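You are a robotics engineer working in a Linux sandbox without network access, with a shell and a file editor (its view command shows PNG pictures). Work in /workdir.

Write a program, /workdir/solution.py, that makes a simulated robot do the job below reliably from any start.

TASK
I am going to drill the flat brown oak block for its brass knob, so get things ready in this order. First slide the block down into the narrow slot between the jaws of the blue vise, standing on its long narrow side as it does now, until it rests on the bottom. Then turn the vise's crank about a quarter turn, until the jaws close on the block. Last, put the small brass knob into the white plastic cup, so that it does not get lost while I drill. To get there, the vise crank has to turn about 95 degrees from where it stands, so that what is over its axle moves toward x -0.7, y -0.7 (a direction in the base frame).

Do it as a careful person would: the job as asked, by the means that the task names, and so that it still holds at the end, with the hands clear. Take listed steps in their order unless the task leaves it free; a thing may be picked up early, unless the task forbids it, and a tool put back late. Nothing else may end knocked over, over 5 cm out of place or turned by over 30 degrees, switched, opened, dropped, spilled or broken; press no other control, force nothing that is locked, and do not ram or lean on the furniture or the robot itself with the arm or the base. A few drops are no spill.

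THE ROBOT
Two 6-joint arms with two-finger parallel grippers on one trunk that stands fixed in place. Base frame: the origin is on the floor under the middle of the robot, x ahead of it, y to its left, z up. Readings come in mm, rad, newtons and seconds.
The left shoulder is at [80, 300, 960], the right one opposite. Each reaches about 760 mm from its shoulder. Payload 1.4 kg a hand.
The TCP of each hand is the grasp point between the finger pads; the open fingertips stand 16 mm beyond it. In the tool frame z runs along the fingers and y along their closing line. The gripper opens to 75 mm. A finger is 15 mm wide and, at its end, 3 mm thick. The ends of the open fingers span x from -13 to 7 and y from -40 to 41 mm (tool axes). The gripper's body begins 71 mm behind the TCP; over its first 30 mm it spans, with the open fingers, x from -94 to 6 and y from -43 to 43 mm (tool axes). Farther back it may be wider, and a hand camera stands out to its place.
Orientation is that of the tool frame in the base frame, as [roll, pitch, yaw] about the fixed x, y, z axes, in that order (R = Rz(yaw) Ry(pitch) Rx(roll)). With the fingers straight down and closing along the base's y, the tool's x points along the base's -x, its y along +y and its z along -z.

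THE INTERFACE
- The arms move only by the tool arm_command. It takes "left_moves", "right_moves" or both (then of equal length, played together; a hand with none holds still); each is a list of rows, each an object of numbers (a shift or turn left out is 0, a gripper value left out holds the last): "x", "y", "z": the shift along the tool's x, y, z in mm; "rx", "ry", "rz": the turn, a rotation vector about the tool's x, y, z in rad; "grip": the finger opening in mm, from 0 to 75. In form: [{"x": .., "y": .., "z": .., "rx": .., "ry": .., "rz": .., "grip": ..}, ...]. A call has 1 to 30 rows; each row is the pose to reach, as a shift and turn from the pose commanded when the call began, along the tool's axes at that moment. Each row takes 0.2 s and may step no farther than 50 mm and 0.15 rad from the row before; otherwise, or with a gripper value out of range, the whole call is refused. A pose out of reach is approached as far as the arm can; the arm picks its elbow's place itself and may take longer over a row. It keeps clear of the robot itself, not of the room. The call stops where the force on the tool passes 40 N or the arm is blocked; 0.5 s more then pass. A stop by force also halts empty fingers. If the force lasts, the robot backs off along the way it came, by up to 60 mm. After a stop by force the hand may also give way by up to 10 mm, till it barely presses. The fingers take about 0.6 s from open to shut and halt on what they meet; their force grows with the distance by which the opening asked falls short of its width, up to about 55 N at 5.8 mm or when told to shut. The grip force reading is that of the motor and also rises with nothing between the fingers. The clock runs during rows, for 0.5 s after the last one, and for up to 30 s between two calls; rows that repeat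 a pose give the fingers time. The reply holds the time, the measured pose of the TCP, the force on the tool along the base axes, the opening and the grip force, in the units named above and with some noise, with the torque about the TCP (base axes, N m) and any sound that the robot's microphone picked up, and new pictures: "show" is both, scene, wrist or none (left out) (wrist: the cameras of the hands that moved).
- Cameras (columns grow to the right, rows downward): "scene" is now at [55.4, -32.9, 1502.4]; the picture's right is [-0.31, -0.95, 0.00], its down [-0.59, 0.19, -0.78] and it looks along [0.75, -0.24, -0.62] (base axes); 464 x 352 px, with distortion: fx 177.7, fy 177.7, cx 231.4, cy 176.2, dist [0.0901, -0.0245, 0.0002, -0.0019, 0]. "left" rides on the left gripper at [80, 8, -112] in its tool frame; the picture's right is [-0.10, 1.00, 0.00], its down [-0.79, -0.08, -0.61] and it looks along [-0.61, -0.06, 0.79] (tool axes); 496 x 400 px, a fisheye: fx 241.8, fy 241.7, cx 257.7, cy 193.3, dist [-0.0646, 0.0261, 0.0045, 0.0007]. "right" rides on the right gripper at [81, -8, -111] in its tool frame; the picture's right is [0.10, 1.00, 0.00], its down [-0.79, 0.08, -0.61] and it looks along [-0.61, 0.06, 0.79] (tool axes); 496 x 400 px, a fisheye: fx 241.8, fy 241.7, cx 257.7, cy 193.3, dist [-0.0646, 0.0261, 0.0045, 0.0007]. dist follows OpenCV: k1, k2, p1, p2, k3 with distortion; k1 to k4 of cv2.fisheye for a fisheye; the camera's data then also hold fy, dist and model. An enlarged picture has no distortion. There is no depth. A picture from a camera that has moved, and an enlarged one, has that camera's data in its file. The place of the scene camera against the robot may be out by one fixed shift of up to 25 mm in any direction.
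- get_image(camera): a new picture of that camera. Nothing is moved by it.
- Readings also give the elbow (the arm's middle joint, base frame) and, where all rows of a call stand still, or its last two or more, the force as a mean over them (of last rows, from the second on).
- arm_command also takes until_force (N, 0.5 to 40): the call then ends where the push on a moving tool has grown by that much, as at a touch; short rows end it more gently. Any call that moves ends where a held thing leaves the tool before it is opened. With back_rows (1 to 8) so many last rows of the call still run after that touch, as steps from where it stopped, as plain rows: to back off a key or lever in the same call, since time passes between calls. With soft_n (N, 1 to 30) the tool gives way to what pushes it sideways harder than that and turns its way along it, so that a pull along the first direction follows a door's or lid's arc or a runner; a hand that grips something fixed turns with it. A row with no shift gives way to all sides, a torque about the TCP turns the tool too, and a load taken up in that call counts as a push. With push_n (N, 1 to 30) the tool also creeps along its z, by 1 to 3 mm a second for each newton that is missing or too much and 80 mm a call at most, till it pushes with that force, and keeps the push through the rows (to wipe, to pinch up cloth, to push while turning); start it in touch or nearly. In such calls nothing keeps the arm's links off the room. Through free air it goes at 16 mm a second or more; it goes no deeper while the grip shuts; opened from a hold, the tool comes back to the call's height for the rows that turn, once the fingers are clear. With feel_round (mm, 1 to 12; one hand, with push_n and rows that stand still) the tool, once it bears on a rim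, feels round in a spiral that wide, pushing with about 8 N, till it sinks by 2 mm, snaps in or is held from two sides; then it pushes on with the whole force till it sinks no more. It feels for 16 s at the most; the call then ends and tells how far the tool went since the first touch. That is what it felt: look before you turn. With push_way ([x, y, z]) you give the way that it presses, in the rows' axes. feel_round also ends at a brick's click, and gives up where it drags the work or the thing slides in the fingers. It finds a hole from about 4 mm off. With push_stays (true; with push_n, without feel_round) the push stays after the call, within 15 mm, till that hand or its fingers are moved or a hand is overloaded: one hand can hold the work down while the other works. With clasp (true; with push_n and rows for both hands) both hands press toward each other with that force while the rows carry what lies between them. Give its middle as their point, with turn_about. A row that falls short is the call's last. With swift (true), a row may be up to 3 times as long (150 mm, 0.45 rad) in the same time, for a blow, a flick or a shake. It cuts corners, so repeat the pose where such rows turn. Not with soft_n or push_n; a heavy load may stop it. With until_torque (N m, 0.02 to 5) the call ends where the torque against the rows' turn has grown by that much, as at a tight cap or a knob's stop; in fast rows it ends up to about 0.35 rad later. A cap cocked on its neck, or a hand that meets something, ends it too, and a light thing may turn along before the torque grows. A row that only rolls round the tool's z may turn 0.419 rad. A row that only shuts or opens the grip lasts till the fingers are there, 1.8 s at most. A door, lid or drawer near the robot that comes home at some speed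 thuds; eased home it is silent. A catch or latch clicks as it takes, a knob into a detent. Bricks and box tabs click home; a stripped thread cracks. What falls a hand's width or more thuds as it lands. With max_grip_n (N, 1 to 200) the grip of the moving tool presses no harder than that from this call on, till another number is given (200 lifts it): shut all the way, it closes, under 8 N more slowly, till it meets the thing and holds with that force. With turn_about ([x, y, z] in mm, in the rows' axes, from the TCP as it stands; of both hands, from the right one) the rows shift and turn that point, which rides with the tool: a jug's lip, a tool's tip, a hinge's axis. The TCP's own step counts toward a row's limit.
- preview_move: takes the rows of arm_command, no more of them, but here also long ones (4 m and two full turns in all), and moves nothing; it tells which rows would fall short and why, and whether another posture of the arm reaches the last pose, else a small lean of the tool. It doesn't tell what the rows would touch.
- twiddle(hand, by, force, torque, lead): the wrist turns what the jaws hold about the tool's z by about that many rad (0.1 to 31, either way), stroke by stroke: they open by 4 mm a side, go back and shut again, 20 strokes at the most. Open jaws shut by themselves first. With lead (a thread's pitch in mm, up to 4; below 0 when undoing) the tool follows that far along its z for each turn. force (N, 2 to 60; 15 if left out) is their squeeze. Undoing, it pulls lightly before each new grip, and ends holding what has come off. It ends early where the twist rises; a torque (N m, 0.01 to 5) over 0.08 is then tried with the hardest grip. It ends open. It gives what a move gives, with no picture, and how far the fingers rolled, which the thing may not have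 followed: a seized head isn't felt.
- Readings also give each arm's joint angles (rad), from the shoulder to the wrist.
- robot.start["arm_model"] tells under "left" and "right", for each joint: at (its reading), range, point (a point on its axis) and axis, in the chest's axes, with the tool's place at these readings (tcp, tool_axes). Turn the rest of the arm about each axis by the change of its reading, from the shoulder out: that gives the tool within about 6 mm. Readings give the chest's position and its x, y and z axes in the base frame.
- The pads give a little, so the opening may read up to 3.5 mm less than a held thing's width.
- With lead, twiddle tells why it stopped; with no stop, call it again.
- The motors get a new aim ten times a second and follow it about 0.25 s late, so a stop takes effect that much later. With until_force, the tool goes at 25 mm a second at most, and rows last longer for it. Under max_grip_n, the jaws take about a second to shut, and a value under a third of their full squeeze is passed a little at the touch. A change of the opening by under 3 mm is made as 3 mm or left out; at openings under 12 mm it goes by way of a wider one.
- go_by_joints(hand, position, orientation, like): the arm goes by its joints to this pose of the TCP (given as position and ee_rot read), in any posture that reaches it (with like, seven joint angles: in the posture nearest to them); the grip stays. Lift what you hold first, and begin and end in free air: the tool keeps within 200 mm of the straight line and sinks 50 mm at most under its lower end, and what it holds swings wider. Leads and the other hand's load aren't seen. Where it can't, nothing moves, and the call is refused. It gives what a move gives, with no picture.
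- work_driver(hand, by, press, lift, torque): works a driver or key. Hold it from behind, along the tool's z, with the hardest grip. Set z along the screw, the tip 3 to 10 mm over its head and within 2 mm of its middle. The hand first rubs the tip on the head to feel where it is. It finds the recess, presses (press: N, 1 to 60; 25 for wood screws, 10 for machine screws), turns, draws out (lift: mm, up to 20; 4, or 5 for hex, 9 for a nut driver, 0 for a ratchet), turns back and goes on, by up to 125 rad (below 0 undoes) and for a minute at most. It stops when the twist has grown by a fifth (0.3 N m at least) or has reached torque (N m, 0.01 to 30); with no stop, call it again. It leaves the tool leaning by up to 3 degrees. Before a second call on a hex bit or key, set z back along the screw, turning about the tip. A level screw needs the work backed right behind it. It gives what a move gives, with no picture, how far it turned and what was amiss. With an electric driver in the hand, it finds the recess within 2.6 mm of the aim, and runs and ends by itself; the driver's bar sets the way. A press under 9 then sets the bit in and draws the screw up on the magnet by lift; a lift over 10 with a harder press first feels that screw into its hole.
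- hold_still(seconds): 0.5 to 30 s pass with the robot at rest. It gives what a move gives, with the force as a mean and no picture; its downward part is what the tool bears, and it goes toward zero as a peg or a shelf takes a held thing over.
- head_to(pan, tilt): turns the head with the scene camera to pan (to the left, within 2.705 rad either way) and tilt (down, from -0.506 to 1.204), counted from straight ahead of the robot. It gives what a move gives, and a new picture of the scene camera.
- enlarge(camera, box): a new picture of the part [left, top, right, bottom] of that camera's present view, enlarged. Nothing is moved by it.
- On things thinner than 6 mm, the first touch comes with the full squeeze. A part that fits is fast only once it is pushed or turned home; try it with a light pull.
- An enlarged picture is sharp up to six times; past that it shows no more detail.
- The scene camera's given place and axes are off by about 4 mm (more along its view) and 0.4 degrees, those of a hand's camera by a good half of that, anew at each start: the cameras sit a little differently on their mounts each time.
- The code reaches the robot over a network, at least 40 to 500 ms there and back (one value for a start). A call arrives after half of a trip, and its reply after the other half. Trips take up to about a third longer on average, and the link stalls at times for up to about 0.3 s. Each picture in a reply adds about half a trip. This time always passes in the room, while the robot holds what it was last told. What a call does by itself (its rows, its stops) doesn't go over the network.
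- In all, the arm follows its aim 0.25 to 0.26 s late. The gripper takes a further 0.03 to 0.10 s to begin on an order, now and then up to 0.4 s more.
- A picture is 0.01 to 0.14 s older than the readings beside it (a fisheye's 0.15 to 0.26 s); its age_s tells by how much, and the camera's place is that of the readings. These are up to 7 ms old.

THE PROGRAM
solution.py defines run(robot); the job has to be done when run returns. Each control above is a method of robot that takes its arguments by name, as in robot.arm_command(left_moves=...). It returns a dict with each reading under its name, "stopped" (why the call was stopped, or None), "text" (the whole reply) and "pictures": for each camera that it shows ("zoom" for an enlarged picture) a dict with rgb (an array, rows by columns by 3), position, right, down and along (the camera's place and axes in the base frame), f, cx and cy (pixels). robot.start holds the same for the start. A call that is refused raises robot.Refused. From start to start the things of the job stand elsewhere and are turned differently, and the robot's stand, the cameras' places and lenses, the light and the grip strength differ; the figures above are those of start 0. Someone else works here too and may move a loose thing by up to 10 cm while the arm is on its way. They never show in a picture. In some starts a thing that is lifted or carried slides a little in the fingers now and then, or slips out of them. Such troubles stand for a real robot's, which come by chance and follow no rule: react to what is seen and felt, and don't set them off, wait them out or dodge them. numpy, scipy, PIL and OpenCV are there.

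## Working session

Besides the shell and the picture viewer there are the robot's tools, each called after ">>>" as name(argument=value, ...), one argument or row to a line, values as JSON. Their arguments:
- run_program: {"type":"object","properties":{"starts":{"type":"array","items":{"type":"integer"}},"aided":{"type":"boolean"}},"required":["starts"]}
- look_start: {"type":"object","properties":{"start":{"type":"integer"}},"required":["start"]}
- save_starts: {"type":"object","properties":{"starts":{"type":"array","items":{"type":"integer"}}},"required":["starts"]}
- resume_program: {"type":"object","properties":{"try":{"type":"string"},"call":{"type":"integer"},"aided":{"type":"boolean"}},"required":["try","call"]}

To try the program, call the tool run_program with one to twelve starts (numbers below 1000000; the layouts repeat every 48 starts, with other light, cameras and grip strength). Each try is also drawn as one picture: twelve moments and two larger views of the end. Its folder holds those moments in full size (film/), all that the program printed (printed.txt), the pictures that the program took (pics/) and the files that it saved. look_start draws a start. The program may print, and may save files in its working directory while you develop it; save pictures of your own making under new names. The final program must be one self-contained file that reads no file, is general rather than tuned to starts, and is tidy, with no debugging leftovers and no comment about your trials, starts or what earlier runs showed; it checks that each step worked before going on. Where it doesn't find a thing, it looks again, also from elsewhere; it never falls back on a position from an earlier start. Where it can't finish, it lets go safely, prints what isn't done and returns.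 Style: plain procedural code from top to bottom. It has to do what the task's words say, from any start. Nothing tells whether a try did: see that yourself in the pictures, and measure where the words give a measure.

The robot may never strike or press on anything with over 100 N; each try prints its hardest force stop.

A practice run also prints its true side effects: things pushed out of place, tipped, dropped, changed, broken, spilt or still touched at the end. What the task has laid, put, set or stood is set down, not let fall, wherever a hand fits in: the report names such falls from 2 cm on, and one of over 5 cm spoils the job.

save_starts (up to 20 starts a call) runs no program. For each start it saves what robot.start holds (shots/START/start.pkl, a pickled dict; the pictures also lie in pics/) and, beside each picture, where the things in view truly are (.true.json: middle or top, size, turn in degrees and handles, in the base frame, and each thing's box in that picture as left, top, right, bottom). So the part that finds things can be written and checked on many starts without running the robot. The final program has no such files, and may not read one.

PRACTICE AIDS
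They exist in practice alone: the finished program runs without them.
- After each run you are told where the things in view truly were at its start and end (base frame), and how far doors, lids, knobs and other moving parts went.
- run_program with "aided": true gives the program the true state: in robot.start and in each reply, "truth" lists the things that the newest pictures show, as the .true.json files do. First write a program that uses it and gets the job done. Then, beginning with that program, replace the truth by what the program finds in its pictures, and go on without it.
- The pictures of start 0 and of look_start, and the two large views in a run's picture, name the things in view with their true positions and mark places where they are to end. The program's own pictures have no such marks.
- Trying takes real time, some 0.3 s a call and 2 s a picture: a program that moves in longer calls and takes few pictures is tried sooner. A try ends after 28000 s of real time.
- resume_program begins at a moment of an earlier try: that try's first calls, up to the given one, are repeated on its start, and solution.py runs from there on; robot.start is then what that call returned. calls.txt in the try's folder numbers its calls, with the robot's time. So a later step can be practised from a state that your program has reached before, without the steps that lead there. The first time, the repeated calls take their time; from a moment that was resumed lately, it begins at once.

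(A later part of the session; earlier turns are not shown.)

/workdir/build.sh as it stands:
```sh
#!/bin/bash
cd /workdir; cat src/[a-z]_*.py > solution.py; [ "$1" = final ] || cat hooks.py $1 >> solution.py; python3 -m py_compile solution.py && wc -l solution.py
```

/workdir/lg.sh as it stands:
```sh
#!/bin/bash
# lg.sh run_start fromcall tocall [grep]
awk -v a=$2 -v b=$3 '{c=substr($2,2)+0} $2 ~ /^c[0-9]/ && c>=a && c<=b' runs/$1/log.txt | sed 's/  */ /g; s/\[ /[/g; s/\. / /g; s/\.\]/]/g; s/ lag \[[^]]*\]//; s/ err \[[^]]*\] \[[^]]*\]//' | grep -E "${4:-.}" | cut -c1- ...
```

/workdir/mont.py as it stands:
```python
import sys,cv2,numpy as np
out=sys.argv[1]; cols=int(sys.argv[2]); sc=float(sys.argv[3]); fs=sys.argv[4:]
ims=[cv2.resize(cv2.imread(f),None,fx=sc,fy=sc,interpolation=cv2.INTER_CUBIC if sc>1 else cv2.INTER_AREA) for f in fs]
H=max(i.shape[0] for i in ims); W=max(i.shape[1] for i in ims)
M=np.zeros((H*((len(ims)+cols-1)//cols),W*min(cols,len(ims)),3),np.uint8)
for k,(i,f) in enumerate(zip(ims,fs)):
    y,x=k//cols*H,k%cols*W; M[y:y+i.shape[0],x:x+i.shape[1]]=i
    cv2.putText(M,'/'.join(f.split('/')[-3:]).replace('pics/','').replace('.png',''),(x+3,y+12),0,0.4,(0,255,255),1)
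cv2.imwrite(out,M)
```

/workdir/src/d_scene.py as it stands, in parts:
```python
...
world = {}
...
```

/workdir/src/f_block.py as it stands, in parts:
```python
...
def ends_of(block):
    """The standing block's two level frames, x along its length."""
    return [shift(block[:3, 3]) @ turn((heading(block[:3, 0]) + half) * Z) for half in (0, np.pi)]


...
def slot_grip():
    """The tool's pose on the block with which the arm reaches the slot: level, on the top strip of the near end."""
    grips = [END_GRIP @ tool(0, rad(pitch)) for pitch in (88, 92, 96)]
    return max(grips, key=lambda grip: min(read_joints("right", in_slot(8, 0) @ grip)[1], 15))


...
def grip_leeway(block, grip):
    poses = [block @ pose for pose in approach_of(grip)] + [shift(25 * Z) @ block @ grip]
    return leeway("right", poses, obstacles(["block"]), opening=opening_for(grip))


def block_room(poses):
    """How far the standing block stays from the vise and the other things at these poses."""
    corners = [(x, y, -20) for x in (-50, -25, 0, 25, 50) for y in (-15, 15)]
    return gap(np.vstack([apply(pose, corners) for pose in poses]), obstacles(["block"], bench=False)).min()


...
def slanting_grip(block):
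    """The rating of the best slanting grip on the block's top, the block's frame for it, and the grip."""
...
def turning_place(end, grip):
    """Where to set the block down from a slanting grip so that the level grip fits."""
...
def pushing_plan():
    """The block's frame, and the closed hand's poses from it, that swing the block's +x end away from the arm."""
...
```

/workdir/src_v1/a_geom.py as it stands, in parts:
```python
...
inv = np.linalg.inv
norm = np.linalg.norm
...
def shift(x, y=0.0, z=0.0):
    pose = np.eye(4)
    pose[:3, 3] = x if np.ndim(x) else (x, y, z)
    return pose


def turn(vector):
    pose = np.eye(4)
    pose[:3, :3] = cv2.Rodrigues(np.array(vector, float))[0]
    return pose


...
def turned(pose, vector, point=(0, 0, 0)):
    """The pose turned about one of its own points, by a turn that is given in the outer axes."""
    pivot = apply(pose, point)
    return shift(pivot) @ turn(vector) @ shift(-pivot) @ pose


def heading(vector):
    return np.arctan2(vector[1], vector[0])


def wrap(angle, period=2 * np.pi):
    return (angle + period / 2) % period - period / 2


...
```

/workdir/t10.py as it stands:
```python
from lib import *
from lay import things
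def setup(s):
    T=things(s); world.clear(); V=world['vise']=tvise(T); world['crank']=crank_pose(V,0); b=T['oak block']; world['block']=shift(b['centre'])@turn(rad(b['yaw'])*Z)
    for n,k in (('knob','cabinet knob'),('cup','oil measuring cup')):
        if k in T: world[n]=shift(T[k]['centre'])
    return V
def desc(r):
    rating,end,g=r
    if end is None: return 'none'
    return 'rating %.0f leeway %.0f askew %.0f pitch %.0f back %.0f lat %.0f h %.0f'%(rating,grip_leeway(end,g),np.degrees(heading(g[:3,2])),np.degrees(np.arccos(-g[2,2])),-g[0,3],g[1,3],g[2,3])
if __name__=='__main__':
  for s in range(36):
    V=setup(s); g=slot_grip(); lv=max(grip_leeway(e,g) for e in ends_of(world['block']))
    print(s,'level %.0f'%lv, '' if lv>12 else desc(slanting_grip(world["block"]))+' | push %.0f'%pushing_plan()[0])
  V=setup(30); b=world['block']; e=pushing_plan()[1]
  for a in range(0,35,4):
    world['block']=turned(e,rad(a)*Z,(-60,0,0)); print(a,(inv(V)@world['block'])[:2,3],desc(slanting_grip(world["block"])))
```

```bash
cd /workdir; nproc; cat > t12.py <<'E'
from t10 import *
from multiprocessing import Pool
def sim(k):
    rg=np.random.default_rng(k); wide=k>=1000
    while 1:
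        s=int(rg.integers(36)); V=setup(s); b=inv(V)@world['block']
        if wide:
            a=rg.uniform(0,6.3); r=rg.uniform(30,100); x,y=b[0,3]+r*np.cos(a),b[1,3]+r*np.sin(a); yaw=heading(b[:3,0])+rg.uniform(-.5,.5)
            if x<0: continue
        else: x,y,yaw=rg.uniform(5,26),rg.uniform(-354,-127),rg.uniform(0,np.pi)
        world['block']=V@shift(x,y,b[2,3])@turn(yaw*Z)
        if block_room([world['block']])>20: break
    H=[]; head='%4d L%2d (%3.0f,%4.0f) %4.0f:'%(k,s,x,y,np.degrees(wrap(yaw,np.pi)))
    for n in range(5):
        g=slot_grip(); lv=max(grip_leeway(e,g) for e in ends_of(world['block']))
        if lv>12: return 'ok',head,H
        r=slanting_grip(world['block']); p=pushing_plan()
        if r[0]>-3 or r[0]>p[0]:
            H.append('turn%.0f'%r[0])
            if r[0]<-12: return 'BADGRIP',head,H+[desc(r)]
            world['block']=turning_place(r[1],r[2])
        else:
            H.append('push%.0f'%p[0])
            if p[0]<-15: return 'NOPUSH',head,H
            a,b=p[3][0][:3,3],p[3][-1][:3,3]; sw=np.sign(b[1]-a[1])*norm(b-a)/88
            world['block']=turned(p[1],1.3*sw*Z,(-58,0,0))
    return 'LOOP',head,H
if __name__=='__main__':
  for base in (0,1000):
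    R=Pool().map(sim,range(base,base+int(sys.argv[1])))
    from collections import Counter
    print(Counter((r[0],' '.join(h[:4] for h in r[2][:3])) for r in R))
    for r in R:
        if r[0]!='ok': print(*r)
E
export OMP_NUM_THREADS=1 OPENBLAS_NUM_THREADS=1; time python3 t12.py 200
```

```text
2
Counter({('ok', 'turn'): 134, ('ok', ''): 64, ('ok', 'turn turn'): 1, ('ok', 'push turn'): 1})
Counter({('ok', 'turn'): 162, ('ok', ''): 25, ('ok', 'push turn'): 6, ('ok', 'push push turn'): 3, ('NOPUSH', 'push push push'): 3, ('BADGRIP', 'push turn rati'): 1})
NOPUSH 1031 L32 ( 95,-163)  -44: ['push-3', 'push-8', 'push-12', 'push-15', 'push-19']
NOPUSH 1115 L24 ( 71,-251)  -65: ['push3', 'push-2', 'push-10', 'push-24']
NOPUSH 1168 L32 ( 70,-177)  -49: ['push7', 'push-6', 'push-14', 'push-19']
BADGRIP 1195 L25 (103,-215)   73: ['push1', 'turn-13', 'rating -13 leeway 6 askew -42 pitch 70 back 31 lat 8 h 22']
real	1m49.568s
user	3m22.522s
sys	0m0.153s
```

```bash
cd /workdir; ./build.sh
```

```text
1506 solution.py
```

>>> run_program(
  starts=[30,78,59,63,80,48,49,50],
  aided=true,
)

```text
start 30: the program ran to its end; ended at 187 s after 173 calls; force stops 0; side effects: none; picture: runs/041_start30/film.png
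truly, at the start (base frame, mm): oak block middle [656.0, -175.0, 917.0], turned -71.0 degrees; vise jaws top [731.0, -66.0, 958.0], turned -135.0 degrees; vise crank middle [625.0, 40.0, 960.0], turned to 0.0 degrees (shut 0.0, open 360.0); cabinet knob middle [629.0, -276.0, 893.0], turned 61.0 degrees; oil measuring cup middle [593.0, -371.0, 930.0], turned -45.0 degrees; drive sprocket middle [494.0, -468.0, 886.0], turned 45.0 degrees; drive sprocket middle [395.0, -567.0, 886.0], turned 45.0 degrees; rag cabinet top drawer middle [631.0, -419.0, 713.0], slid to -0.0 (shut 0.0, open 392.0); valve cover middle [543.0, -659.0, 902.0], turned 45.0 degrees; vise jaw middle [700.0, -35.0, 968.0], slid to 0.0 (shut 0.0, open 42.0)
truly, at the end (base frame, mm): oak block middle [734.0, -69.0, 995.0], turned 47.0 degrees; vise crank middle [605.0, 18.0, 927.0], turned to 95.9 degrees (shut 0.0, open 360.0); cabinet knob middle [571.0, -368.0, 897.0], turned 87.0 degrees; oil measuring cup middle [588.0, -370.0, 930.0], turned -45.0 degrees; drive sprocket middle [395.0, -567.0, 886.0], turned 45.0 degrees; drive sprocket middle [494.0, -468.0, 886.0], turned 45.0 degrees; valve cover middle [543.0, -659.0, 902.0], turned 45.0 degrees
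truly, parts that move: vise crank turns from 0 (shut) to 360 (open) degrees: 0 at the start, -0.2 to 95.9 on the way, 95.9 at the end; rag cabinet top drawer slides from 0 (shut) to 392 (open) mm: -0 at the start, -0 to -0 on the way, -0 at the end; vise jaw slides from 0 (shut) to 42 (open) mm: 0 at the start, 0 to 1.3 on the way, 1.3 at the end; rag cabinet second drawer slides from 0 (shut) to 392 (open) mm: 0 at the start, 0 to 0 on the way, 0 at the end; spray bottle trigger turns from 0 (shut) to 20 (open) degrees: -0 at the start, -0 to -0 on the way, -0 at the end
Done.
t 186 calls 173

start 78: the program ran to its end; ended at 273 s after 191 calls; force stops 0; side effects: none; picture: runs/041_start78/film.png
truly, at the start (base frame, mm): oak block middle [656.0, -175.0, 917.0], turned -71.0 degrees; vise jaws top [731.0, -66.0, 958.0], turned -135.0 degrees; vise crank middle [625.0, 40.0, 960.0], turned to 0.0 degrees (shut 0.0, open 360.0); cabinet knob middle [629.0, -276.0, 893.0], turned 61.0 degrees; oil measuring cup middle [593.0, -371.0, 930.0], turned -45.0 degrees; drive sprocket middle [494.0, -468.0, 886.0], turned 45.0 degrees; drive sprocket middle [395.0, -567.0, 886.0], turned 45.0 degrees; rag cabinet top drawer middle [631.0, -419.0, 713.0], slid to -0.0 (shut 0.0, open 392.0); valve cover middle [543.0, -659.0, 902.0], turned 45.0 degrees; vise jaw middle [700.0, -35.0, 968.0], slid to 0.0 (shut 0.0, open 42.0)
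truly, at the end (base frame, mm): oak block middle [736.0, -66.0, 995.0], turned 47.0 degrees; vise crank middle [605.0, 18.0, 926.0], turned to 97.1 degrees (shut 0.0, open 360.0); cabinet knob middle [617.0, -368.0, 898.0], turned 94.0 degrees; oil measuring cup middle [600.0, -372.0, 930.0], turned -45.0 degrees; drive sprocket middle [395.0, -567.0, 886.0], turned 45.0 degrees; drive sprocket middle [494.0, -468.0, 886.0], turned 45.0 degrees; valve cover middle [543.0, -659.0, 902.0], turned 45.0 degrees
truly, parts that move: vise crank turns from 0 (shut) to 360 (open) degrees: 0 at the start, -0.2 to 97.2 on the way, 97.1 at the end; rag cabinet top drawer slides from 0 (shut) to 392 (open) mm: -0 at the start, -0 to -0 on the way, -0 at the end; vise jaw slides from 0 (shut) to 42 (open) mm: 0 at the start, 0 to 1.4 on the way, 1.4 at the end; rag cabinet second drawer slides from 0 (shut) to 392 (open) mm: 0 at the start, 0 to 0 on the way, 0 at the end; spray bottle trigger turns from 0 (shut) to 20 (open) degrees: -0 at the start, -0 to -0 on the way, -0 at the end
Trouble: the block is not where it was
Trouble: the knob is not where it was
Done.
t 271 calls 191

start 59: the program ran to its end; ended at 491 s after 376 calls; force stops 0; side effects: none; picture: runs/041_start59/film.png
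truly, at the start (base frame, mm): oak block middle [645.0, -181.0, 917.0], turned -91.0 degrees; vise jaws top [731.0, -66.0, 958.0], turned -135.0 degrees; vise crank middle [625.0, 40.0, 960.0], turned to 0.0 degrees (shut 0.0, open 360.0); cabinet knob middle [432.0, -385.0, 893.0], turned 35.0 degrees; oil measuring cup middle [560.0, -372.0, 930.0], turned -31.0 degrees; drive sprocket middle [472.0, -489.0, 886.0], turned 45.0 degrees; drive sprocket middle [373.0, -588.0, 886.0], turned 45.0 degrees; rag cabinet top drawer middle [631.0, -419.0, 713.0], slid to -0.0 (shut 0.0, open 392.0); valve cover middle [522.0, -680.0, 902.0], turned 45.0 degrees; vise jaw middle [700.0, -35.0, 968.0], slid to 0.0 (shut 0.0, open 42.0)
truly, at the end (base frame, mm): oak block middle [736.0, -68.0, 995.0], turned -134.0 degrees; vise crank middle [605.0, 18.0, 927.0], turned to 95.9 degrees (shut 0.0, open 360.0); cabinet knob middle [557.0, -371.0, 897.0], turned 39.0 degrees; oil measuring cup middle [560.0, -372.0, 930.0], turned -31.0 degrees; drive sprocket middle [373.0, -588.0, 886.0], turned 45.0 degrees; drive sprocket middle [472.0, -489.0, 886.0], turned 45.0 degrees; valve cover middle [522.0, -680.0, 902.0], turned 45.0 degrees
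truly, parts that move: vise crank turns from 0 (shut) to 360 (open) degrees: 0 at the start, 0 to 95.9 on the way, 95.9 at the end; rag cabinet top drawer slides from 0 (shut) to 392 (open) mm: -0 at the start, -0 to -0 on the way, -0 at the end; vise jaw slides from 0 (shut) to 42 (open) mm: 0 at the start, 0 to 1.1 on the way, 1.1 at the end; spray bottle trigger turns from 0 (shut) to 20 (open) degrees: -0 at the start, -0 to -0 on the way, -0 at the end; rag cabinet second drawer slides from 0 (shut) to 392 (open) mm: 0 at the start, 0 to 0 on the way, 0 at the end
Trouble: the block is not where it was
Trouble: the block has fallen over
Trouble: the block has fallen over
Trouble: the block is not where it was
Done.
t 488 calls 376

start 63: the program ran to its end; ended at 266 s after 240 calls; force stops 0; side effects: none; picture: runs/041_start63/film.png
truly, at the start (base frame, mm): oak block middle [622.0, -136.0, 917.0], turned 90.0 degrees; vise jaws top [731.0, 4.0, 958.0], turned -135.0 degrees; vise crank middle [625.0, 111.0, 960.0], turned to 0.0 degrees (shut 0.0, open 360.0); cabinet knob middle [524.0, -244.0, 893.0], turned -22.0 degrees; oil measuring cup middle [716.0, -308.0, 930.0], turned -33.0 degrees; drive sprocket middle [481.0, -410.0, 886.0], turned 45.0 degrees; drive sprocket middle [382.0, -509.0, 886.0], turned 45.0 degrees; rag cabinet top drawer middle [631.0, -349.0, 713.0], slid to -0.0 (shut 0.0, open 392.0); valve cover middle [530.0, -601.0, 902.0], turned 45.0 degrees; vise jaw middle [700.0, 36.0, 968.0], slid to 0.0 (shut 0.0, open 42.0)
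truly, at the end (base frame, mm): oak block middle [734.0, 1.0, 995.0], turned 46.0 degrees; vise crank middle [605.0, 89.0, 928.0], turned to 94.5 degrees (shut 0.0, open 360.0); cabinet knob middle [760.0, -305.0, 897.0], turned 180.0 degrees; oil measuring cup middle [743.0, -308.0, 930.0], turned -42.0 degrees; drive sprocket middle [382.0, -509.0, 886.0], turned 45.0 degrees; drive sprocket middle [481.0, -410.0, 886.0], turned 45.0 degrees; valve cover middle [530.0, -601.0, 902.0], turned 45.0 degrees; washer heat dial middle [-1.0, -748.0, 800.0], turned to -0.0 degrees (shut 0.0, open 80.0)
truly, parts that move: vise crank turns from 0 (shut) to 360 (open) degrees: 0 at the start, 0 to 94.5 on the way, 94.5 at the end; rag cabinet top drawer slides from 0 (shut) to 392 (open) mm: -0 at the start, -0 to -0 on the way, -0 at the end; vise jaw slides from 0 (shut) to 42 (open) mm: 0 at the start, 0 to 1.4 on the way, 1.4 at the end; washer heat dial turns from 0 (shut) to 80 (open) degrees: -0 at the start, -0 to -0 on the way, -0 at the end; rag cabinet second drawer slides from 0 (shut) to 392 (open) mm: 0 at the start, 0 to 0 on the way, 0 at the end; spray bottle trigger turns from 0 (shut) to 20 (open) degrees: -0 at the start, -0 to -0 on the way, -0 at the end; hand cleaner pump slides from 0 (shut) to 15 (open) mm: -0 at the start, -0 to -0 on the way, -0 at the end
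Trouble: the knob is not where it was
192.6 c173 SLIP knob 2.2 s after grip [ 120.  -354.7  -27.4] | true [ 113.8 -358.9  -65. ]
Trouble: the knob has slipped out of the fingers
218.7 c195 SLIP knob 4.2 s after grip [ 158.2 -279.7   82.9] | true [ 173.9 -263.5  -64. ]
Trouble: the knob has slipped out of the fingers
Done.
t 265 calls 240 192.6 c173 STOP row 5 (right hand): the held thing left the tool; the comma; 218.7 c195 STOP row 8 (right hand): the held thing left the tool; the comma

start 80: the program ran to its end; ended at 252 s after 182 calls; force stops 0; side effects: none; picture: runs/041_start80/film.png
truly, at the start (base frame, mm): oak block middle [647.0, -111.0, 917.0], turned 81.0 degrees; vise jaws top [731.0, 4.0, 958.0], turned -135.0 degrees; vise crank middle [625.0, 111.0, 960.0], turned to 0.0 degrees (shut 0.0, open 360.0); cabinet knob middle [558.0, -206.0, 893.0], turned 21.0 degrees; oil measuring cup middle [697.0, -293.0, 930.0], turned 59.0 degrees; drive sprocket middle [493.0, -398.0, 886.0], turned 45.0 degrees; drive sprocket middle [394.0, -497.0, 886.0], turned 45.0 degrees; rag cabinet top drawer middle [631.0, -349.0, 713.0], slid to -0.0 (shut 0.0, open 392.0); valve cover middle [542.0, -589.0, 902.0], turned 45.0 degrees; vise jaw middle [700.0, 36.0, 968.0], slid to 0.0 (shut 0.0, open 42.0)
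truly, at the end (base frame, mm): oak block middle [733.0, 6.0, 995.0], turned 45.0 degrees; vise crank middle [605.0, 89.0, 927.0], turned to 95.1 degrees (shut 0.0, open 360.0); cabinet knob middle [689.0, -292.0, 897.0], turned 21.0 degrees; oil measuring cup middle [700.0, -293.0, 930.0], turned 59.0 degrees; drive sprocket middle [394.0, -497.0, 886.0], turned 45.0 degrees; drive sprocket middle [493.0, -398.0, 886.0], turned 45.0 degrees; valve cover middle [542.0, -589.0, 902.0], turned 45.0 degrees; washer heat dial middle [-1.0, -748.0, 800.0], turned to -0.0 degrees (shut 0.0, open 80.0)
truly, parts that move: vise crank turns from 0 (shut) to 360 (open) degrees: 0 at the start, -0.2 to 95.2 on the way, 95.1 at the end; rag cabinet top drawer slides from 0 (shut) to 392 (open) mm: -0 at the start, -0 to -0 on the way, -0 at the end; vise jaw slides from 0 (shut) to 42 (open) mm: 0 at the start, 0 to 1.3 on the way, 1.3 at the end; washer heat dial turns from 0 (shut) to 80 (open) degrees: -0 at the start, -0 to -0 on the way, -0 at the end; rag cabinet second drawer slides from 0 (shut) to 392 (open) mm: 0 at the start, 0 to 0 on the way, 0 at the end; spray bottle trigger turns from 0 (shut) to 20 (open) degrees: -0 at the start, -0 to -0 on the way, -0 at the end
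197.0 c142 SLIP knob 2.5 s after grip [  25.2 -278.   -30.7] | true [  22.6 -279.   -65. ]
Trouble: the knob has slipped out of the fingers
Done.
t 250 calls 182 197.0 c142 STOP row 5 (right hand): the held thing left the tool; the comma

start 48: the program ran to its end; ended at 275 s after 190 calls; force stops 0; side effects: none; picture: runs/041_start48/film.png
truly, at the start (base frame, mm): oak block middle [625.0, -195.0, 917.0], turned -123.0 degrees; vise jaws top [731.0, -66.0, 958.0], turned -135.0 degrees; vise crank middle [625.0, 40.0, 960.0], turned to 0.0 degrees (shut 0.0, open 360.0); cabinet knob middle [595.0, -343.0, 893.0], turned 73.0 degrees; oil measuring cup middle [728.0, -378.0, 930.0], turned 27.0 degrees; drive sprocket middle [508.0, -454.0, 886.0], turned 45.0 degrees; drive sprocket middle [409.0, -553.0, 886.0], turned 45.0 degrees; rag cabinet top drawer middle [631.0, -419.0, 713.0], slid to -0.0 (shut 0.0, open 392.0); valve cover middle [557.0, -645.0, 902.0], turned 45.0 degrees; vise jaw middle [700.0, -35.0, 968.0], slid to 0.0 (shut 0.0, open 42.0)
truly, at the end (base frame, mm): oak block middle [736.0, -70.0, 995.0], turned -135.0 degrees; vise crank middle [605.0, 18.0, 927.0], turned to 96.5 degrees (shut 0.0, open 360.0); cabinet knob middle [731.0, -378.0, 897.0], turned 30.0 degrees; oil measuring cup middle [729.0, -378.0, 930.0], turned 27.0 degrees; drive sprocket middle [409.0, -553.0, 886.0], turned 45.0 degrees; drive sprocket middle [508.0, -454.0, 886.0], turned 45.0 degrees; valve cover middle [557.0, -645.0, 902.0], turned 45.0 degrees; washer heat dial middle [-1.0, -819.0, 800.0], turned to -0.0 degrees (shut 0.0, open 80.0)
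truly, parts that move: vise crank turns from 0 (shut) to 360 (open) degrees: 0 at the start, -0.2 to 96.5 on the way, 96.5 at the end; rag cabinet top drawer slides from 0 (shut) to 392 (open) mm: -0 at the start, -0 to -0 on the way, -0 at the end; vise jaw slides from 0 (shut) to 42 (open) mm: 0 at the start, 0 to 1.2 on the way, 1.2 at the end; washer heat dial turns from 0 (shut) to 80 (open) degrees: -0 at the start, -0 to -0 on the way, -0 at the end; spray bottle trigger turns from 0 (shut) to 20 (open) degrees: -0 at the start, -0 to -0 on the way, -0 at the end; rag cabinet second drawer slides from 0 (shut) to 392 (open) mm: 0 at the start, 0 to 0 on the way, 0 at the end; hand cleaner pump slides from 0 (shut) to 15 (open) mm: -0 at the start, -0 to -0 on the way, -0 at the end
Trouble: the fingers did not close on the knob
Done.
t 272 calls 190

start 49: the program ran to its end; ended at 231 s after 182 calls; force stops 0; side effects: none; picture: runs/041_start49/film.png
truly, at the start (base frame, mm): oak block middle [638.0, -119.0, 917.0], turned -111.0 degrees; vise jaws top [731.0, 4.0, 958.0], turned -135.0 degrees; vise crank middle [625.0, 111.0, 960.0], turned to 0.0 degrees (shut 0.0, open 360.0); cabinet knob middle [552.0, -279.0, 893.0], turned -167.0 degrees; oil measuring cup middle [699.0, -315.0, 930.0], turned -113.0 degrees; drive sprocket middle [490.0, -401.0, 886.0], turned 45.0 degrees; drive sprocket middle [391.0, -500.0, 886.0], turned 45.0 degrees; rag cabinet top drawer middle [631.0, -349.0, 713.0], slid to -0.0 (shut 0.0, open 392.0); valve cover middle [540.0, -592.0, 902.0], turned 45.0 degrees; vise jaw middle [700.0, 36.0, 968.0], slid to 0.0 (shut 0.0, open 42.0)
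truly, at the end (base frame, mm): oak block middle [738.0, 5.0, 995.0], turned -133.0 degrees; vise crank middle [605.0, 89.0, 926.0], turned to 97.7 degrees (shut 0.0, open 360.0); cabinet knob middle [706.0, -316.0, 897.0], turned -165.0 degrees; oil measuring cup middle [698.0, -313.0, 930.0], turned -114.0 degrees; drive sprocket middle [391.0, -500.0, 886.0], turned 45.0 degrees; drive sprocket middle [490.0, -401.0, 886.0], turned 45.0 degrees; valve cover middle [540.0, -592.0, 902.0], turned 45.0 degrees; washer heat dial middle [-1.0, -748.0, 800.0], turned to -0.0 degrees (shut 0.0, open 80.0)
truly, parts that move: vise crank turns from 0 (shut) to 360 (open) degrees: 0 at the start, -0.1 to 97.7 on the way, 97.7 at the end; rag cabinet top drawer slides from 0 (shut) to 392 (open) mm: -0 at the start, -0 to -0 on the way, -0 at the end; vise jaw slides from 0 (shut) to 42 (open) mm: 0 at the start, 0 to 1.2 on the way, 1.2 at the end; washer heat dial turns from 0 (shut) to 80 (open) degrees: -0 at the start, -0 to -0 on the way, -0 at the end; spray bottle trigger turns from 0 (shut) to 20 (open) degrees: -0 at the start, -0 to -0 on the way, -0 at the end; rag cabinet second drawer slides from 0 (shut) to 392 (open) mm: 0 at the start, 0 to 0 on the way, 0 at the end
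Done.
t 229 calls 182

start 50: the program ran to its end; ended at 193 s after 178 calls; force stops 0; side effects: none; picture: runs/041_start50/film.png
truly, at the start (base frame, mm): oak block middle [562.0, -251.0, 917.0], turned 38.0 degrees; vise jaws top [731.0, -66.0, 958.0], turned -135.0 degrees; vise crank middle [625.0, 40.0, 960.0], turned to 0.0 degrees (shut 0.0, open 360.0); cabinet knob middle [477.0, -343.0, 893.0], turned -15.0 degrees; oil measuring cup middle [716.0, -291.0, 930.0], turned -177.0 degrees; drive sprocket middle [457.0, -504.0, 886.0], turned 45.0 degrees; drive sprocket middle [359.0, -603.0, 886.0], turned 45.0 degrees; rag cabinet top drawer middle [631.0, -419.0, 713.0], slid to -0.0 (shut 0.0, open 392.0); valve cover middle [507.0, -695.0, 902.0], turned 45.0 degrees; vise jaw middle [700.0, -35.0, 968.0], slid to 0.0 (shut 0.0, open 42.0)
truly, at the end (base frame, mm): oak block middle [735.0, -71.0, 995.0], turned 45.0 degrees; vise crank middle [605.0, 18.0, 925.0], turned to 99.5 degrees (shut 0.0, open 360.0); cabinet knob middle [734.0, -290.0, 897.0], turned 8.0 degrees; oil measuring cup middle [721.0, -291.0, 930.0], turned -176.0 degrees; drive sprocket middle [359.0, -603.0, 886.0], turned 45.0 degrees; drive sprocket middle [457.0, -504.0, 886.0], turned 45.0 degrees; valve cover middle [507.0, -695.0, 902.0], turned 45.0 degrees
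truly, parts that move: vise crank turns from 0 (shut) to 360 (open) degrees: 0 at the start, 0 to 99.6 on the way, 99.5 at the end; rag cabinet top drawer slides from 0 (shut) to 392 (open) mm: -0 at the start, -0 to -0 on the way, -0 at the end; vise jaw slides from 0 (shut) to 42 (open) mm: 0 at the start, 0 to 1.4 on the way, 1.3 at the end; rag cabinet second drawer slides from 0 (shut) to 392 (open) mm: 0 at the start, 0 to 0 on the way, 0 at the end; spray bottle trigger turns from 0 (shut) to 20 (open) degrees: -0 at the start, -0 to -0 on the way, -0 at the end
Done.
t 192 calls 178
```

```bash
cd /workdir; ./lg.sh 041_start59 0 260 "find|plan|PUSH|NOSIGHT|TROUBLE|inslot|released|grip|OOR"; echo; ./lg.sh 041_start78 0 200 "find|plan|PUSH|NOSIGHT|TROUBLE|inslot|released|OOR"
```

```text
 1.5 c1 OOR left row 4 (row 4: joint 4 at its end (1 is at the shoulder); short by 30.0 mm and 0.0 rad)
 9.2 c10 find cup True [93.8 -337.9 -28.4] | true [95 -337.2 -28 ]
 9.2 c12 find knob True [11.8 -437.9 -63.8] | true [13.6 -436.9 -65 ]
 9.2 c13 inslot False 0.01 -
 9.2 c15 find block True [17.5 -143.6 -39.2] yaw 43.3 tilt 0.0 | true [20 -142.1 -41 ] yaw 44 tilt 0
 9.2 c15 PUSH
 17.6 c16 grip 0 -> 0.0
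 49.9 c33 inslot False 0.00 [20.9 -143 -40.7] yaw 44.0 tilt 0.0 | true [35.6 -127.9 -41 ] yaw 23 tilt 0
 49.9 c35 find block True [33.1 -129.1 -39.4] yaw 23.0 tilt 0.0 | true [35.6 -127.9 -41 ] yaw 23 tilt 0
 49.9 c35 plan askew -28 pitch 55 back -0 to [30 -160 -39.4]
 54.5 c36 grip 75 -> 75.0
 77.6 c54 grip 0 -> 30.4
 82.6 c58 NOSIGHT block sup 0.47 0.85 0.58 0.89 d [-2 0.2 -7.8] [28.3 -158.4 -19.3] yaw -54.4 tilt 0.3 | true [22.8 -163.3 -24 ] yaw -52 tilt 8
 82.6 c60 NOSIGHT block sup 0.38 0.81 0.74 0.89 d [-2.9 -1.7 -10.8] [28.3 -158.4 -19.3] yaw -54.4 tilt 0.3 | true [22.8 -163.3 -24 ] yaw -52 tilt 8
 82.6 c60 TROUBLE in turn_block the block is not where it was
 96.3 c66 grip 55 -> 54.9
 96.3 c66 released
 97.4 c67 grip 54.9 -> 54.9
105.4 c70 inslot False 0.00 [24.4 -140.4 -66.9] yaw -4.0 tilt 5.2 | true [28.5 -122.3 -32 ] yaw -4 tilt 10
105.4 c76 find block False -
105.4 c94 find block False -
132.0 c114 find block True [30.3 -117.6 -36.1] yaw -1.7 tilt 90.0 | true [28.5 -122.3 -32 ] yaw -4 tilt 10
152.4 c115 TROUBLE in block_into_vise the block has fallen over
152.4 c116 inslot False 0.00 [30.3 -117.6 -36.1] yaw -1.7 tilt 90.0 | true [28.5 -122.3 -32 ] yaw -4 tilt 10
152.4 c122 find block False -
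152.4 c140 find block False -
178.2 c160 find block True [30.4 -118.5 -35.6] yaw -1.6 tilt 90.0 | true [28.5 -122.3 -32 ] yaw -4 tilt 10
198.4 c161 TROUBLE in block_into_vise the block has fallen over
198.4 c162 inslot False 0.00 [30.4 -118.5 -35.6] yaw -1.6 tilt 90.0 | true [28.5 -122.3 -32 ] yaw -4 tilt 10
198.4 c168 find block False -
198.4 c186 find block False -
223.4 c205 find block True [29.8 -119 -37.4] yaw -3.7 tilt 0.0 | true [28.5 -122.3 -32 ] yaw -4 tilt 10
242.4 c206 plan askew 0 pitch 62 back -9 to [30 -180 -37.4]
244.6 c207 grip 58.0 -> 58.0
250.3 c209 NOSIGHT block sup 0.55 0.75 d [15.3 0.4 0.5] [29.8 -119 -37.4] yaw -3.7 tilt 0.0 | true [28.5 -122.3 -32 ] yaw -4 tilt 10
250.3 c210 NOSIGHT block sup 0.54 0.75 d [15.8 0.7 1.3] [29.8 -119 -37.4] yaw -3.7 tilt 0.0 | true [28.5 -122.3 -32 ] yaw -4 tilt 10
250.3 c210 TROUBLE in take_block the block is not where it was
252.6 c211 grip 58.0 -> 58.0
259.6 c214 inslot False 0.00 [29.8 -119 -37.4] yaw -3.7 tilt 0.0 | true [28.5 -122.3 -32 ] yaw -4 tilt 10
259.6 c220 find block True [29.9 -120.6 -34.9] yaw -10.7 tilt 0.0 | true [28.5 -122.3 -32 ] yaw -4 tilt 10
259.6 c220 plan askew 0 pitch 55 back -5 to [30 -160 -34.9]
267.3 c221 grip 58.0 -> 58.0
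291.3 c239 grip 0 -> 29.7
302.2 c247 grip 55 -> 54.6
302.2 c247 released
311.0 c250 inslot False 0.00 [28.5 -161.3 -41.5] yaw -45.0 tilt 0.7 | true [25 -159.7 -41 ] yaw -44 tilt 0
311.0 c252 find block True [22.1 -161.7 -38.5] yaw -44.3 tilt 0.0 | true [25 -159.7 -41 ] yaw -44 tilt 0
314.8 c253 grip 58.0 -> 57.5

 1.5 c1 OOR left row 4 (row 4: joint 4 at its end (1 is at the shoulder); short by 27.0 mm and 0.0 rad)
 8.9 c10 find cup True [117.2 -313.6 -28.5] | true [117.6 -313.2 -28 ]
 8.9 c12 find knob True [75.6 -220.6 -64.7] | true [75.9 -220.5 -65 ]
 8.9 c13 inslot False 0.00 -
 8.9 c15 find block True [23.9 -130.3 -41 ] yaw 64.0 tilt 0.0 | true [23.5 -130 -41 ] yaw 64 tilt 0
 8.9 c15 plan askew 42 pitch 78 back 31 to [30 -160 -41]
 45.6 c38 NOSIGHT block sup 0.48 0.82 0.07 0.91 d [0.9 3.2 1.7] [30.4 -163.1 -25.7] yaw -45.8 tilt 1.2 | true [46.2 -139.9 -27 ] yaw -41 tilt 1
 45.6 c40 NOSIGHT block sup 0.48 0.77 0.45 0.91 d [4.9 4 6.2] [30.4 -163.1 -25.7] yaw -45.8 tilt 1.2 | true [46.2 -139.9 -27 ] yaw -41 tilt 1
 45.6 c40 TROUBLE in turn_block the block is not where it was
 56.9 c46 released
 69.6 c51 inslot False 0.00 [19.5 -117 -41.8] yaw -74.1 tilt 0.2 | true [47.6 -106 -41 ] yaw -70 tilt 0
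 69.6 c53 find block True [46.7 -107.3 -40.3] yaw -69.8 tilt 0.0 | true [47.6 -106 -41 ] yaw -70 tilt 0
124.3 c95 released
133.5 c98 inslot True 0.99 [3.4 3.4 36.9] yaw 2.5 tilt 0.0 | true [3 3.6 37 ] yaw 2 tilt 0
195.2 c137 find cup True [117.1 -313.6 -28.4] | true [117.6 -313.2 -28 ]
195.2 c139 find knob True [75.5 -220.6 -64.6] | true [75.9 -220.5 -65 ]
208.0 c144 NOSIGHT knob sup 0.48 0.85 d [-4.3 -4.1 10 ] [76.9 -220.3 -64.7] | true [22.1 -207.8 -65 ]
208.0 c145 NOSIGHT knob sup 0.45 0.74 d [-8 -16.5 24.1] [76.9 -220.3 -64.7] | true [22.1 -207.8 -65 ]
208.0 c145 TROUBLE in take_knob the knob is not where it was
219.5 c150 find cup True [117.4 -313.4 -28.6] | true [117.6 -313.2 -28 ]
219.5 c152 find knob True [21.8 -208 -64.3] | true [22.1 -207.8 -65 ]
263.5 c184 released
271.3 c189 find cup True [123.5 -309.5 -28.1] | true [123.2 -308.9 -28 ]
271.3 c190 find knob False -
271.3 c191 inslot True 0.99 [3.4 3.4 36.9] yaw 2.5 tilt 0.0 | true [3 3.6 37 ] yaw 2 tilt 0
```

```bash
cd /workdir; for r in runs/0{29,30,40,41}_*; do awk -v r=${r#runs/} '/plan askew/{p=$4" "$5" "$6" "$7" "$8" "$9; s=0} p&&/grip 0 ->/{s=1} s==1&&/(sight|SIGHT) block/{ if (p !~ /askew 0/) {print r, p; print "   ", $0}; s=0; p=""}' $r/log.txt | sed 's/  */ /g; s/\[ /[/g; s/ err \[[^]]*\] \[[^]]*\]//' | cut -c1-170; done; ./lg.sh 041_start30 0 45 | tail -14;  ./lg.sh 041_start78 0 45 | tail -16
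```

```text
029_start11 askew -20 pitch 55 back -0
 75.9 c59 sight block sup 0.96 0.86 0.96 0.92 d [-3.5 -2.1 -3.5] [24.5 -187.7 -32.9] yaw -44.8 tilt 1.1 | true [23.5 -188. -31. ] yaw -44 tilt 1
029_start4 askew 10 pitch 62 back 38
 35.3 c39 NOSIGHT block sup 0.89 0.86 0.00 0.92 d [-1.1 1.7 -0.8] [27.8 -181.8 -30.3] yaw -85.1 tilt 0.6 | true [24. -184. -33.] yaw -85 tilt 1
029_start7 askew 10 pitch 62 back -0
 43.3 c39 sight block sup 0.95 0.83 0.58 0.83 d [-0.1 -0.3 -1.7] [29.8 -159.5 -19.2] yaw -70.5 tilt 1.1 | true [29.7 -160.2 -19. ] yaw -70 tilt 0
030_start15 askew -30 pitch 62 back 25
 30.3 c33 sight block sup 0.92 0.84 0.00 0.91 d [0.7 -2.9 1.3] [40.7 -175.5 -11.4] yaw -44.4 tilt 6.4 | true [44.5 -175.1 -18. ] yaw -45 tilt 0
030_start24 askew -10 pitch 62 back 12
 33.4 c38 sight block sup 0.89 0.80 0.99 0.90 d [0.4 0.6 -2.7] [26.3 -261.8 -25.9] yaw -43.6 tilt 2.1 | true [27. -262. -28.] yaw -45 tilt 2
030_start26 askew -30 pitch 55 back -0
 40.6 c28 sight block sup 0.98 0.81 0.74 0.85 d [1.4 0.4 -6.3] [30.2 -242.5 -22.7] yaw -68.5 tilt 1.4 | true [28. -243. -23.] yaw -70 tilt 3
040_start11 askew -28 pitch 55 back -0
 72.4 c54 sight block sup 0.95 0.83 0.90 0.90 d [-4.9 -1.1 -4.5] [18.6 -168.7 -29.8] yaw -69.7 tilt 2.4 | true [16.5 -169.6 -27. ] yaw -70 tilt 4
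040_start74 askew -28 pitch 55 back -0
 32.2 c33 sight block sup 0.97 0.88 0.97 0.88 d [-1.7 0.9 -4.5] [23.6 -261.3 -23.9] yaw -69.7 tilt 3.0 | true [20. -262. -21.] yaw -71 tilt 4
041_start30 askew 42 pitch 78 back 31
 32.1 c36 sight block sup 0.73 0.81 0.68 0.91 d [-3.2 1.9 2. ] [31.5 -173.6 -25.5] yaw -44.3 tilt 0.2 | true [32.7 -173.2 -26. ] yaw -44 tilt 1
041_start59 askew -28 pitch 55 back -0
 82.6 c58 NOSIGHT block sup 0.47 0.85 0.58 0.89 d [-2. 0.2 -7.8] [28.3 -158.4 -19.3] yaw -54.4 tilt 0.3 | true [22.8 -163.3 -24. ] yaw -52 tilt 8
041_start63 askew -20 pitch 70 back -2
 30.6 c33 sight block sup 0.87 0.90 0.00 0.93 d [0.6 -1.4 1.9] [30.6 -178.3 -7. ] yaw -44.1 tilt 0.5 | true [32.5 -178.6 -9. ] yaw -44 tilt 1
041_start78 askew 42 pitch 78 back 31
 45.6 c38 NOSIGHT block sup 0.48 0.82 0.07 0.91 d [0.9 3.2 1.7] [30.4 -163.1 -25.7] yaw -45.8 tilt 1.2 | true [46.2 -139.9 -27. ] yaw -41 tilt 1
041_start80 askew -20 pitch 62 back 15
 41.8 c37 sight block sup 0.91 0.82 0.00 0.90 d [0.3 -0.9 0.1] [30.6 -159.9 -17. ] yaw -43.9 tilt 0.5 | true [31.8 -160.9 -17. ] yaw -44 tilt 0
 25.9 c29 sight block sup 0.91 0.75 d [0.5 -1.5 -0.5] [24.8 -131.2 -39.9] yaw 63.2 tilt 0.0 | true [23.5 -130 -41 ] yaw 64 tilt 0
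 26.9 c30 move [-6 -124 -17] miss [-0.2 -0.4 1.1] 0.2 F [-3 -2 -1]
 26.9 c31 sight block sup 0.92 0.74 d [0.4 -1 0.2] [24.3 -131.3 -39.9] yaw 63.1 tilt 0.0 | true [23.5 -130 -41 ] yaw 64 tilt 0
 28.8 c32 grip 0 -> 29.7
 29.9 c33 move [-6 -126 4] miss [0.3 -0.7 -1.8] 0.3 F [4 2 -6]
 32.1 c34 move [10 -200 3] miss [-1.7 -2.4 -4.3] 1.3 F [5 1 -3]
 32.1 c36 sight block sup 0.73 0.81 0.68 0.91 d [-3.2 1.9 2 ] [31.5 -173.6 -25.5] yaw -44.3 tilt 0.2 | true [32.7 -173.2 -26 ] yaw -44 tilt 1
 34.2 c38 move [2 -207 -10] miss [0 -0.6 -1.8] 0.2 F [-1 -0 1]
 35.4 c39 move [2 -207 -18] miss [-0.4 0.8 2.3] 0.3 F [-0 -1 2]
 36.8 c40 grip 55 -> 54.5
 36.8 c40 released
 45.6 c42 travel right [-4 2 5 3 1 -4]
 45.6 c43 inslot False 0.00 [29.7 -179.1 -42.3] yaw -45.0 tilt 0.3 | true [33.4 -179.5 -41 ] yaw -45 tilt 0
 45.6 c45 find block True [31.1 -180.5 -39.8] yaw -45.4 tilt 0.0 | true [33.4 -179.5 -41 ] yaw -45 tilt 0
 31.9 c24 move [-7 -124 -19] miss [-1.4 -2.3 -7.5] 0.6 F [6 3 -1]
 31.9 c25 sight block sup 0.97 0.66 d [1.6 0.3 -1.4] [24.8 -130.7 -41.9] yaw 63.1 tilt 0.0 | true [23.5 -130 -41 ] yaw 64 tilt 0
 35.7 c28 move [-6 -123 -19] miss [0.9 -0.1 -0 ] 0.4 F [-6 -4 -2]
 35.7 c29 sight block sup 0.96 0.72 d [-0.2 -0.2 2.4] [22.8 -131.6 -41 ] yaw 63.9 tilt 0.0 | true [23.5 -130 -41 ] yaw 64 tilt 0
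 39.3 c32 move [-8 -125 -18] miss [0.1 1 2.1] 0.8 F [2 1 -0]
 39.3 c33 sight block sup 0.91 0.74 d [0.1 -0.4 1.2] [23.8 -131.6 -39.9] yaw 63.0 tilt 0.0 | true [23.5 -130 -41 ] yaw 64 tilt 0
 41.8 c34 grip 0 -> 29.7
 43.2 c35 move [-8 -125 3] miss [-0.4 -1.5 -3.9] 0.7 F [-0 0 -4]
 45.6 c36 move [10 -181 1] miss [0.3 -2.4 -4.1] 1.4 F [5 2 -3]
 45.6 c38 NOSIGHT block sup 0.48 0.82 0.07 0.91 d [0.9 3.2 1.7] [30.4 -163.1 -25.7] yaw -45.8 tilt 1.2 | true [46.2 -139.9 -27 ] yaw -41 tilt 1
 45.6 c40 NOSIGHT block sup 0.48 0.77 0.45 0.91 d [4.9 4 6.2] [30.4 -163.1 -25.7] yaw -45.8 tilt 1.2 | true [46.2 -139.9 -27 ] yaw -41 tilt 1
 45.6 c40 TROUBLE in turn_block the block is not where it was
 48.9 c41 move [10 -183 3] miss [-0.4 1.2 1.1] 0.7 F [-1 -0 -5]
 51.5 c42 move [-8 -125 3] miss [-0.6 1.8 8.2] 1.2 F [-10 -7 -1]
 54.0 c44 move [-8 -125 -12] miss [0.3 0.6 1.9] 0.2 F [-5 -3 -2]
 55.6 c45 move [-8 -125 -20] miss [-0.2 -0.5 1.7] 0.2 F [0 0 2]
```

```bash
cd /workdir; ls runs/041_start59/o0[56]*; python3 mont.py m.png 3 1 runs/041_start59/o053_block0.png runs/041_start59/o058_block0.png runs/041_start59/o058_block1.png runs/041_start59/o060_block0.png runs/041_start78/o040_block0.png runs/041_start78/o040_block1.png;  ./lg.sh 041_start59 50 66
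```

```text
runs/041_start59/o053_block0.png
runs/041_start59/o058_block0.png
runs/041_start59/o058_block1.png
runs/041_start59/o060_block0.png
runs/041_start59/o060_block1.png
 75.3 c52 move [36 -128 -7] miss [1.6 2.4 6.9] 0.9 F [2 1 1]
 75.3 c53 sight block sup 0.96 0.85 d [1.1 0.4 -0.6] [35.9 -127.1 -41 ] yaw 23.1 tilt 0.0 | true [35.6 -127.9 -41 ] yaw 23 tilt 0
 77.6 c54 grip 0 -> 30.4
 79.1 c55 move [36 -122 25] miss [-0.9 0.1 -1.3] 0.3 F [-9 -1 -4]
 82.6 c56 move [34 -157 26] miss [-1.6 1.6 0.1] 0.7 F [-2 -1 -2]
 82.6 c58 NOSIGHT block sup 0.47 0.85 0.58 0.89 d [-2 0.2 -7.8] [28.3 -158.4 -19.3] yaw -54.4 tilt 0.3 | true [22.8 -163.3 -24 ] yaw -52 tilt 8
 82.6 c60 NOSIGHT block sup 0.38 0.81 0.74 0.89 d [-2.9 -1.7 -10.8] [28.3 -158.4 -19.3] yaw -54.4 tilt 0.3 | true [22.8 -163.3 -24 ] yaw -52 tilt 8
 82.6 c60 TROUBLE in turn_block the block is not where it was
 86.2 c61 move [32 -155 25] miss [-0.7 0.2 -1.5] 0.3 F [2 -0 0]
 90.2 c62 move [36 -122 25] miss [3.6 -1.9 1.1] 0.7 F [-15 -0 -5]
 93.0 c64 move [36 -122 10] miss [2 2 7.7] 2.0 F [-10 -0 -2]
 95.1 c65 move [36 -122 2] miss [1.6 0 13 ] 1.5 F [5 -1 8]
 96.3 c66 grip 55 -> 54.9
 96.3 c66 released
```

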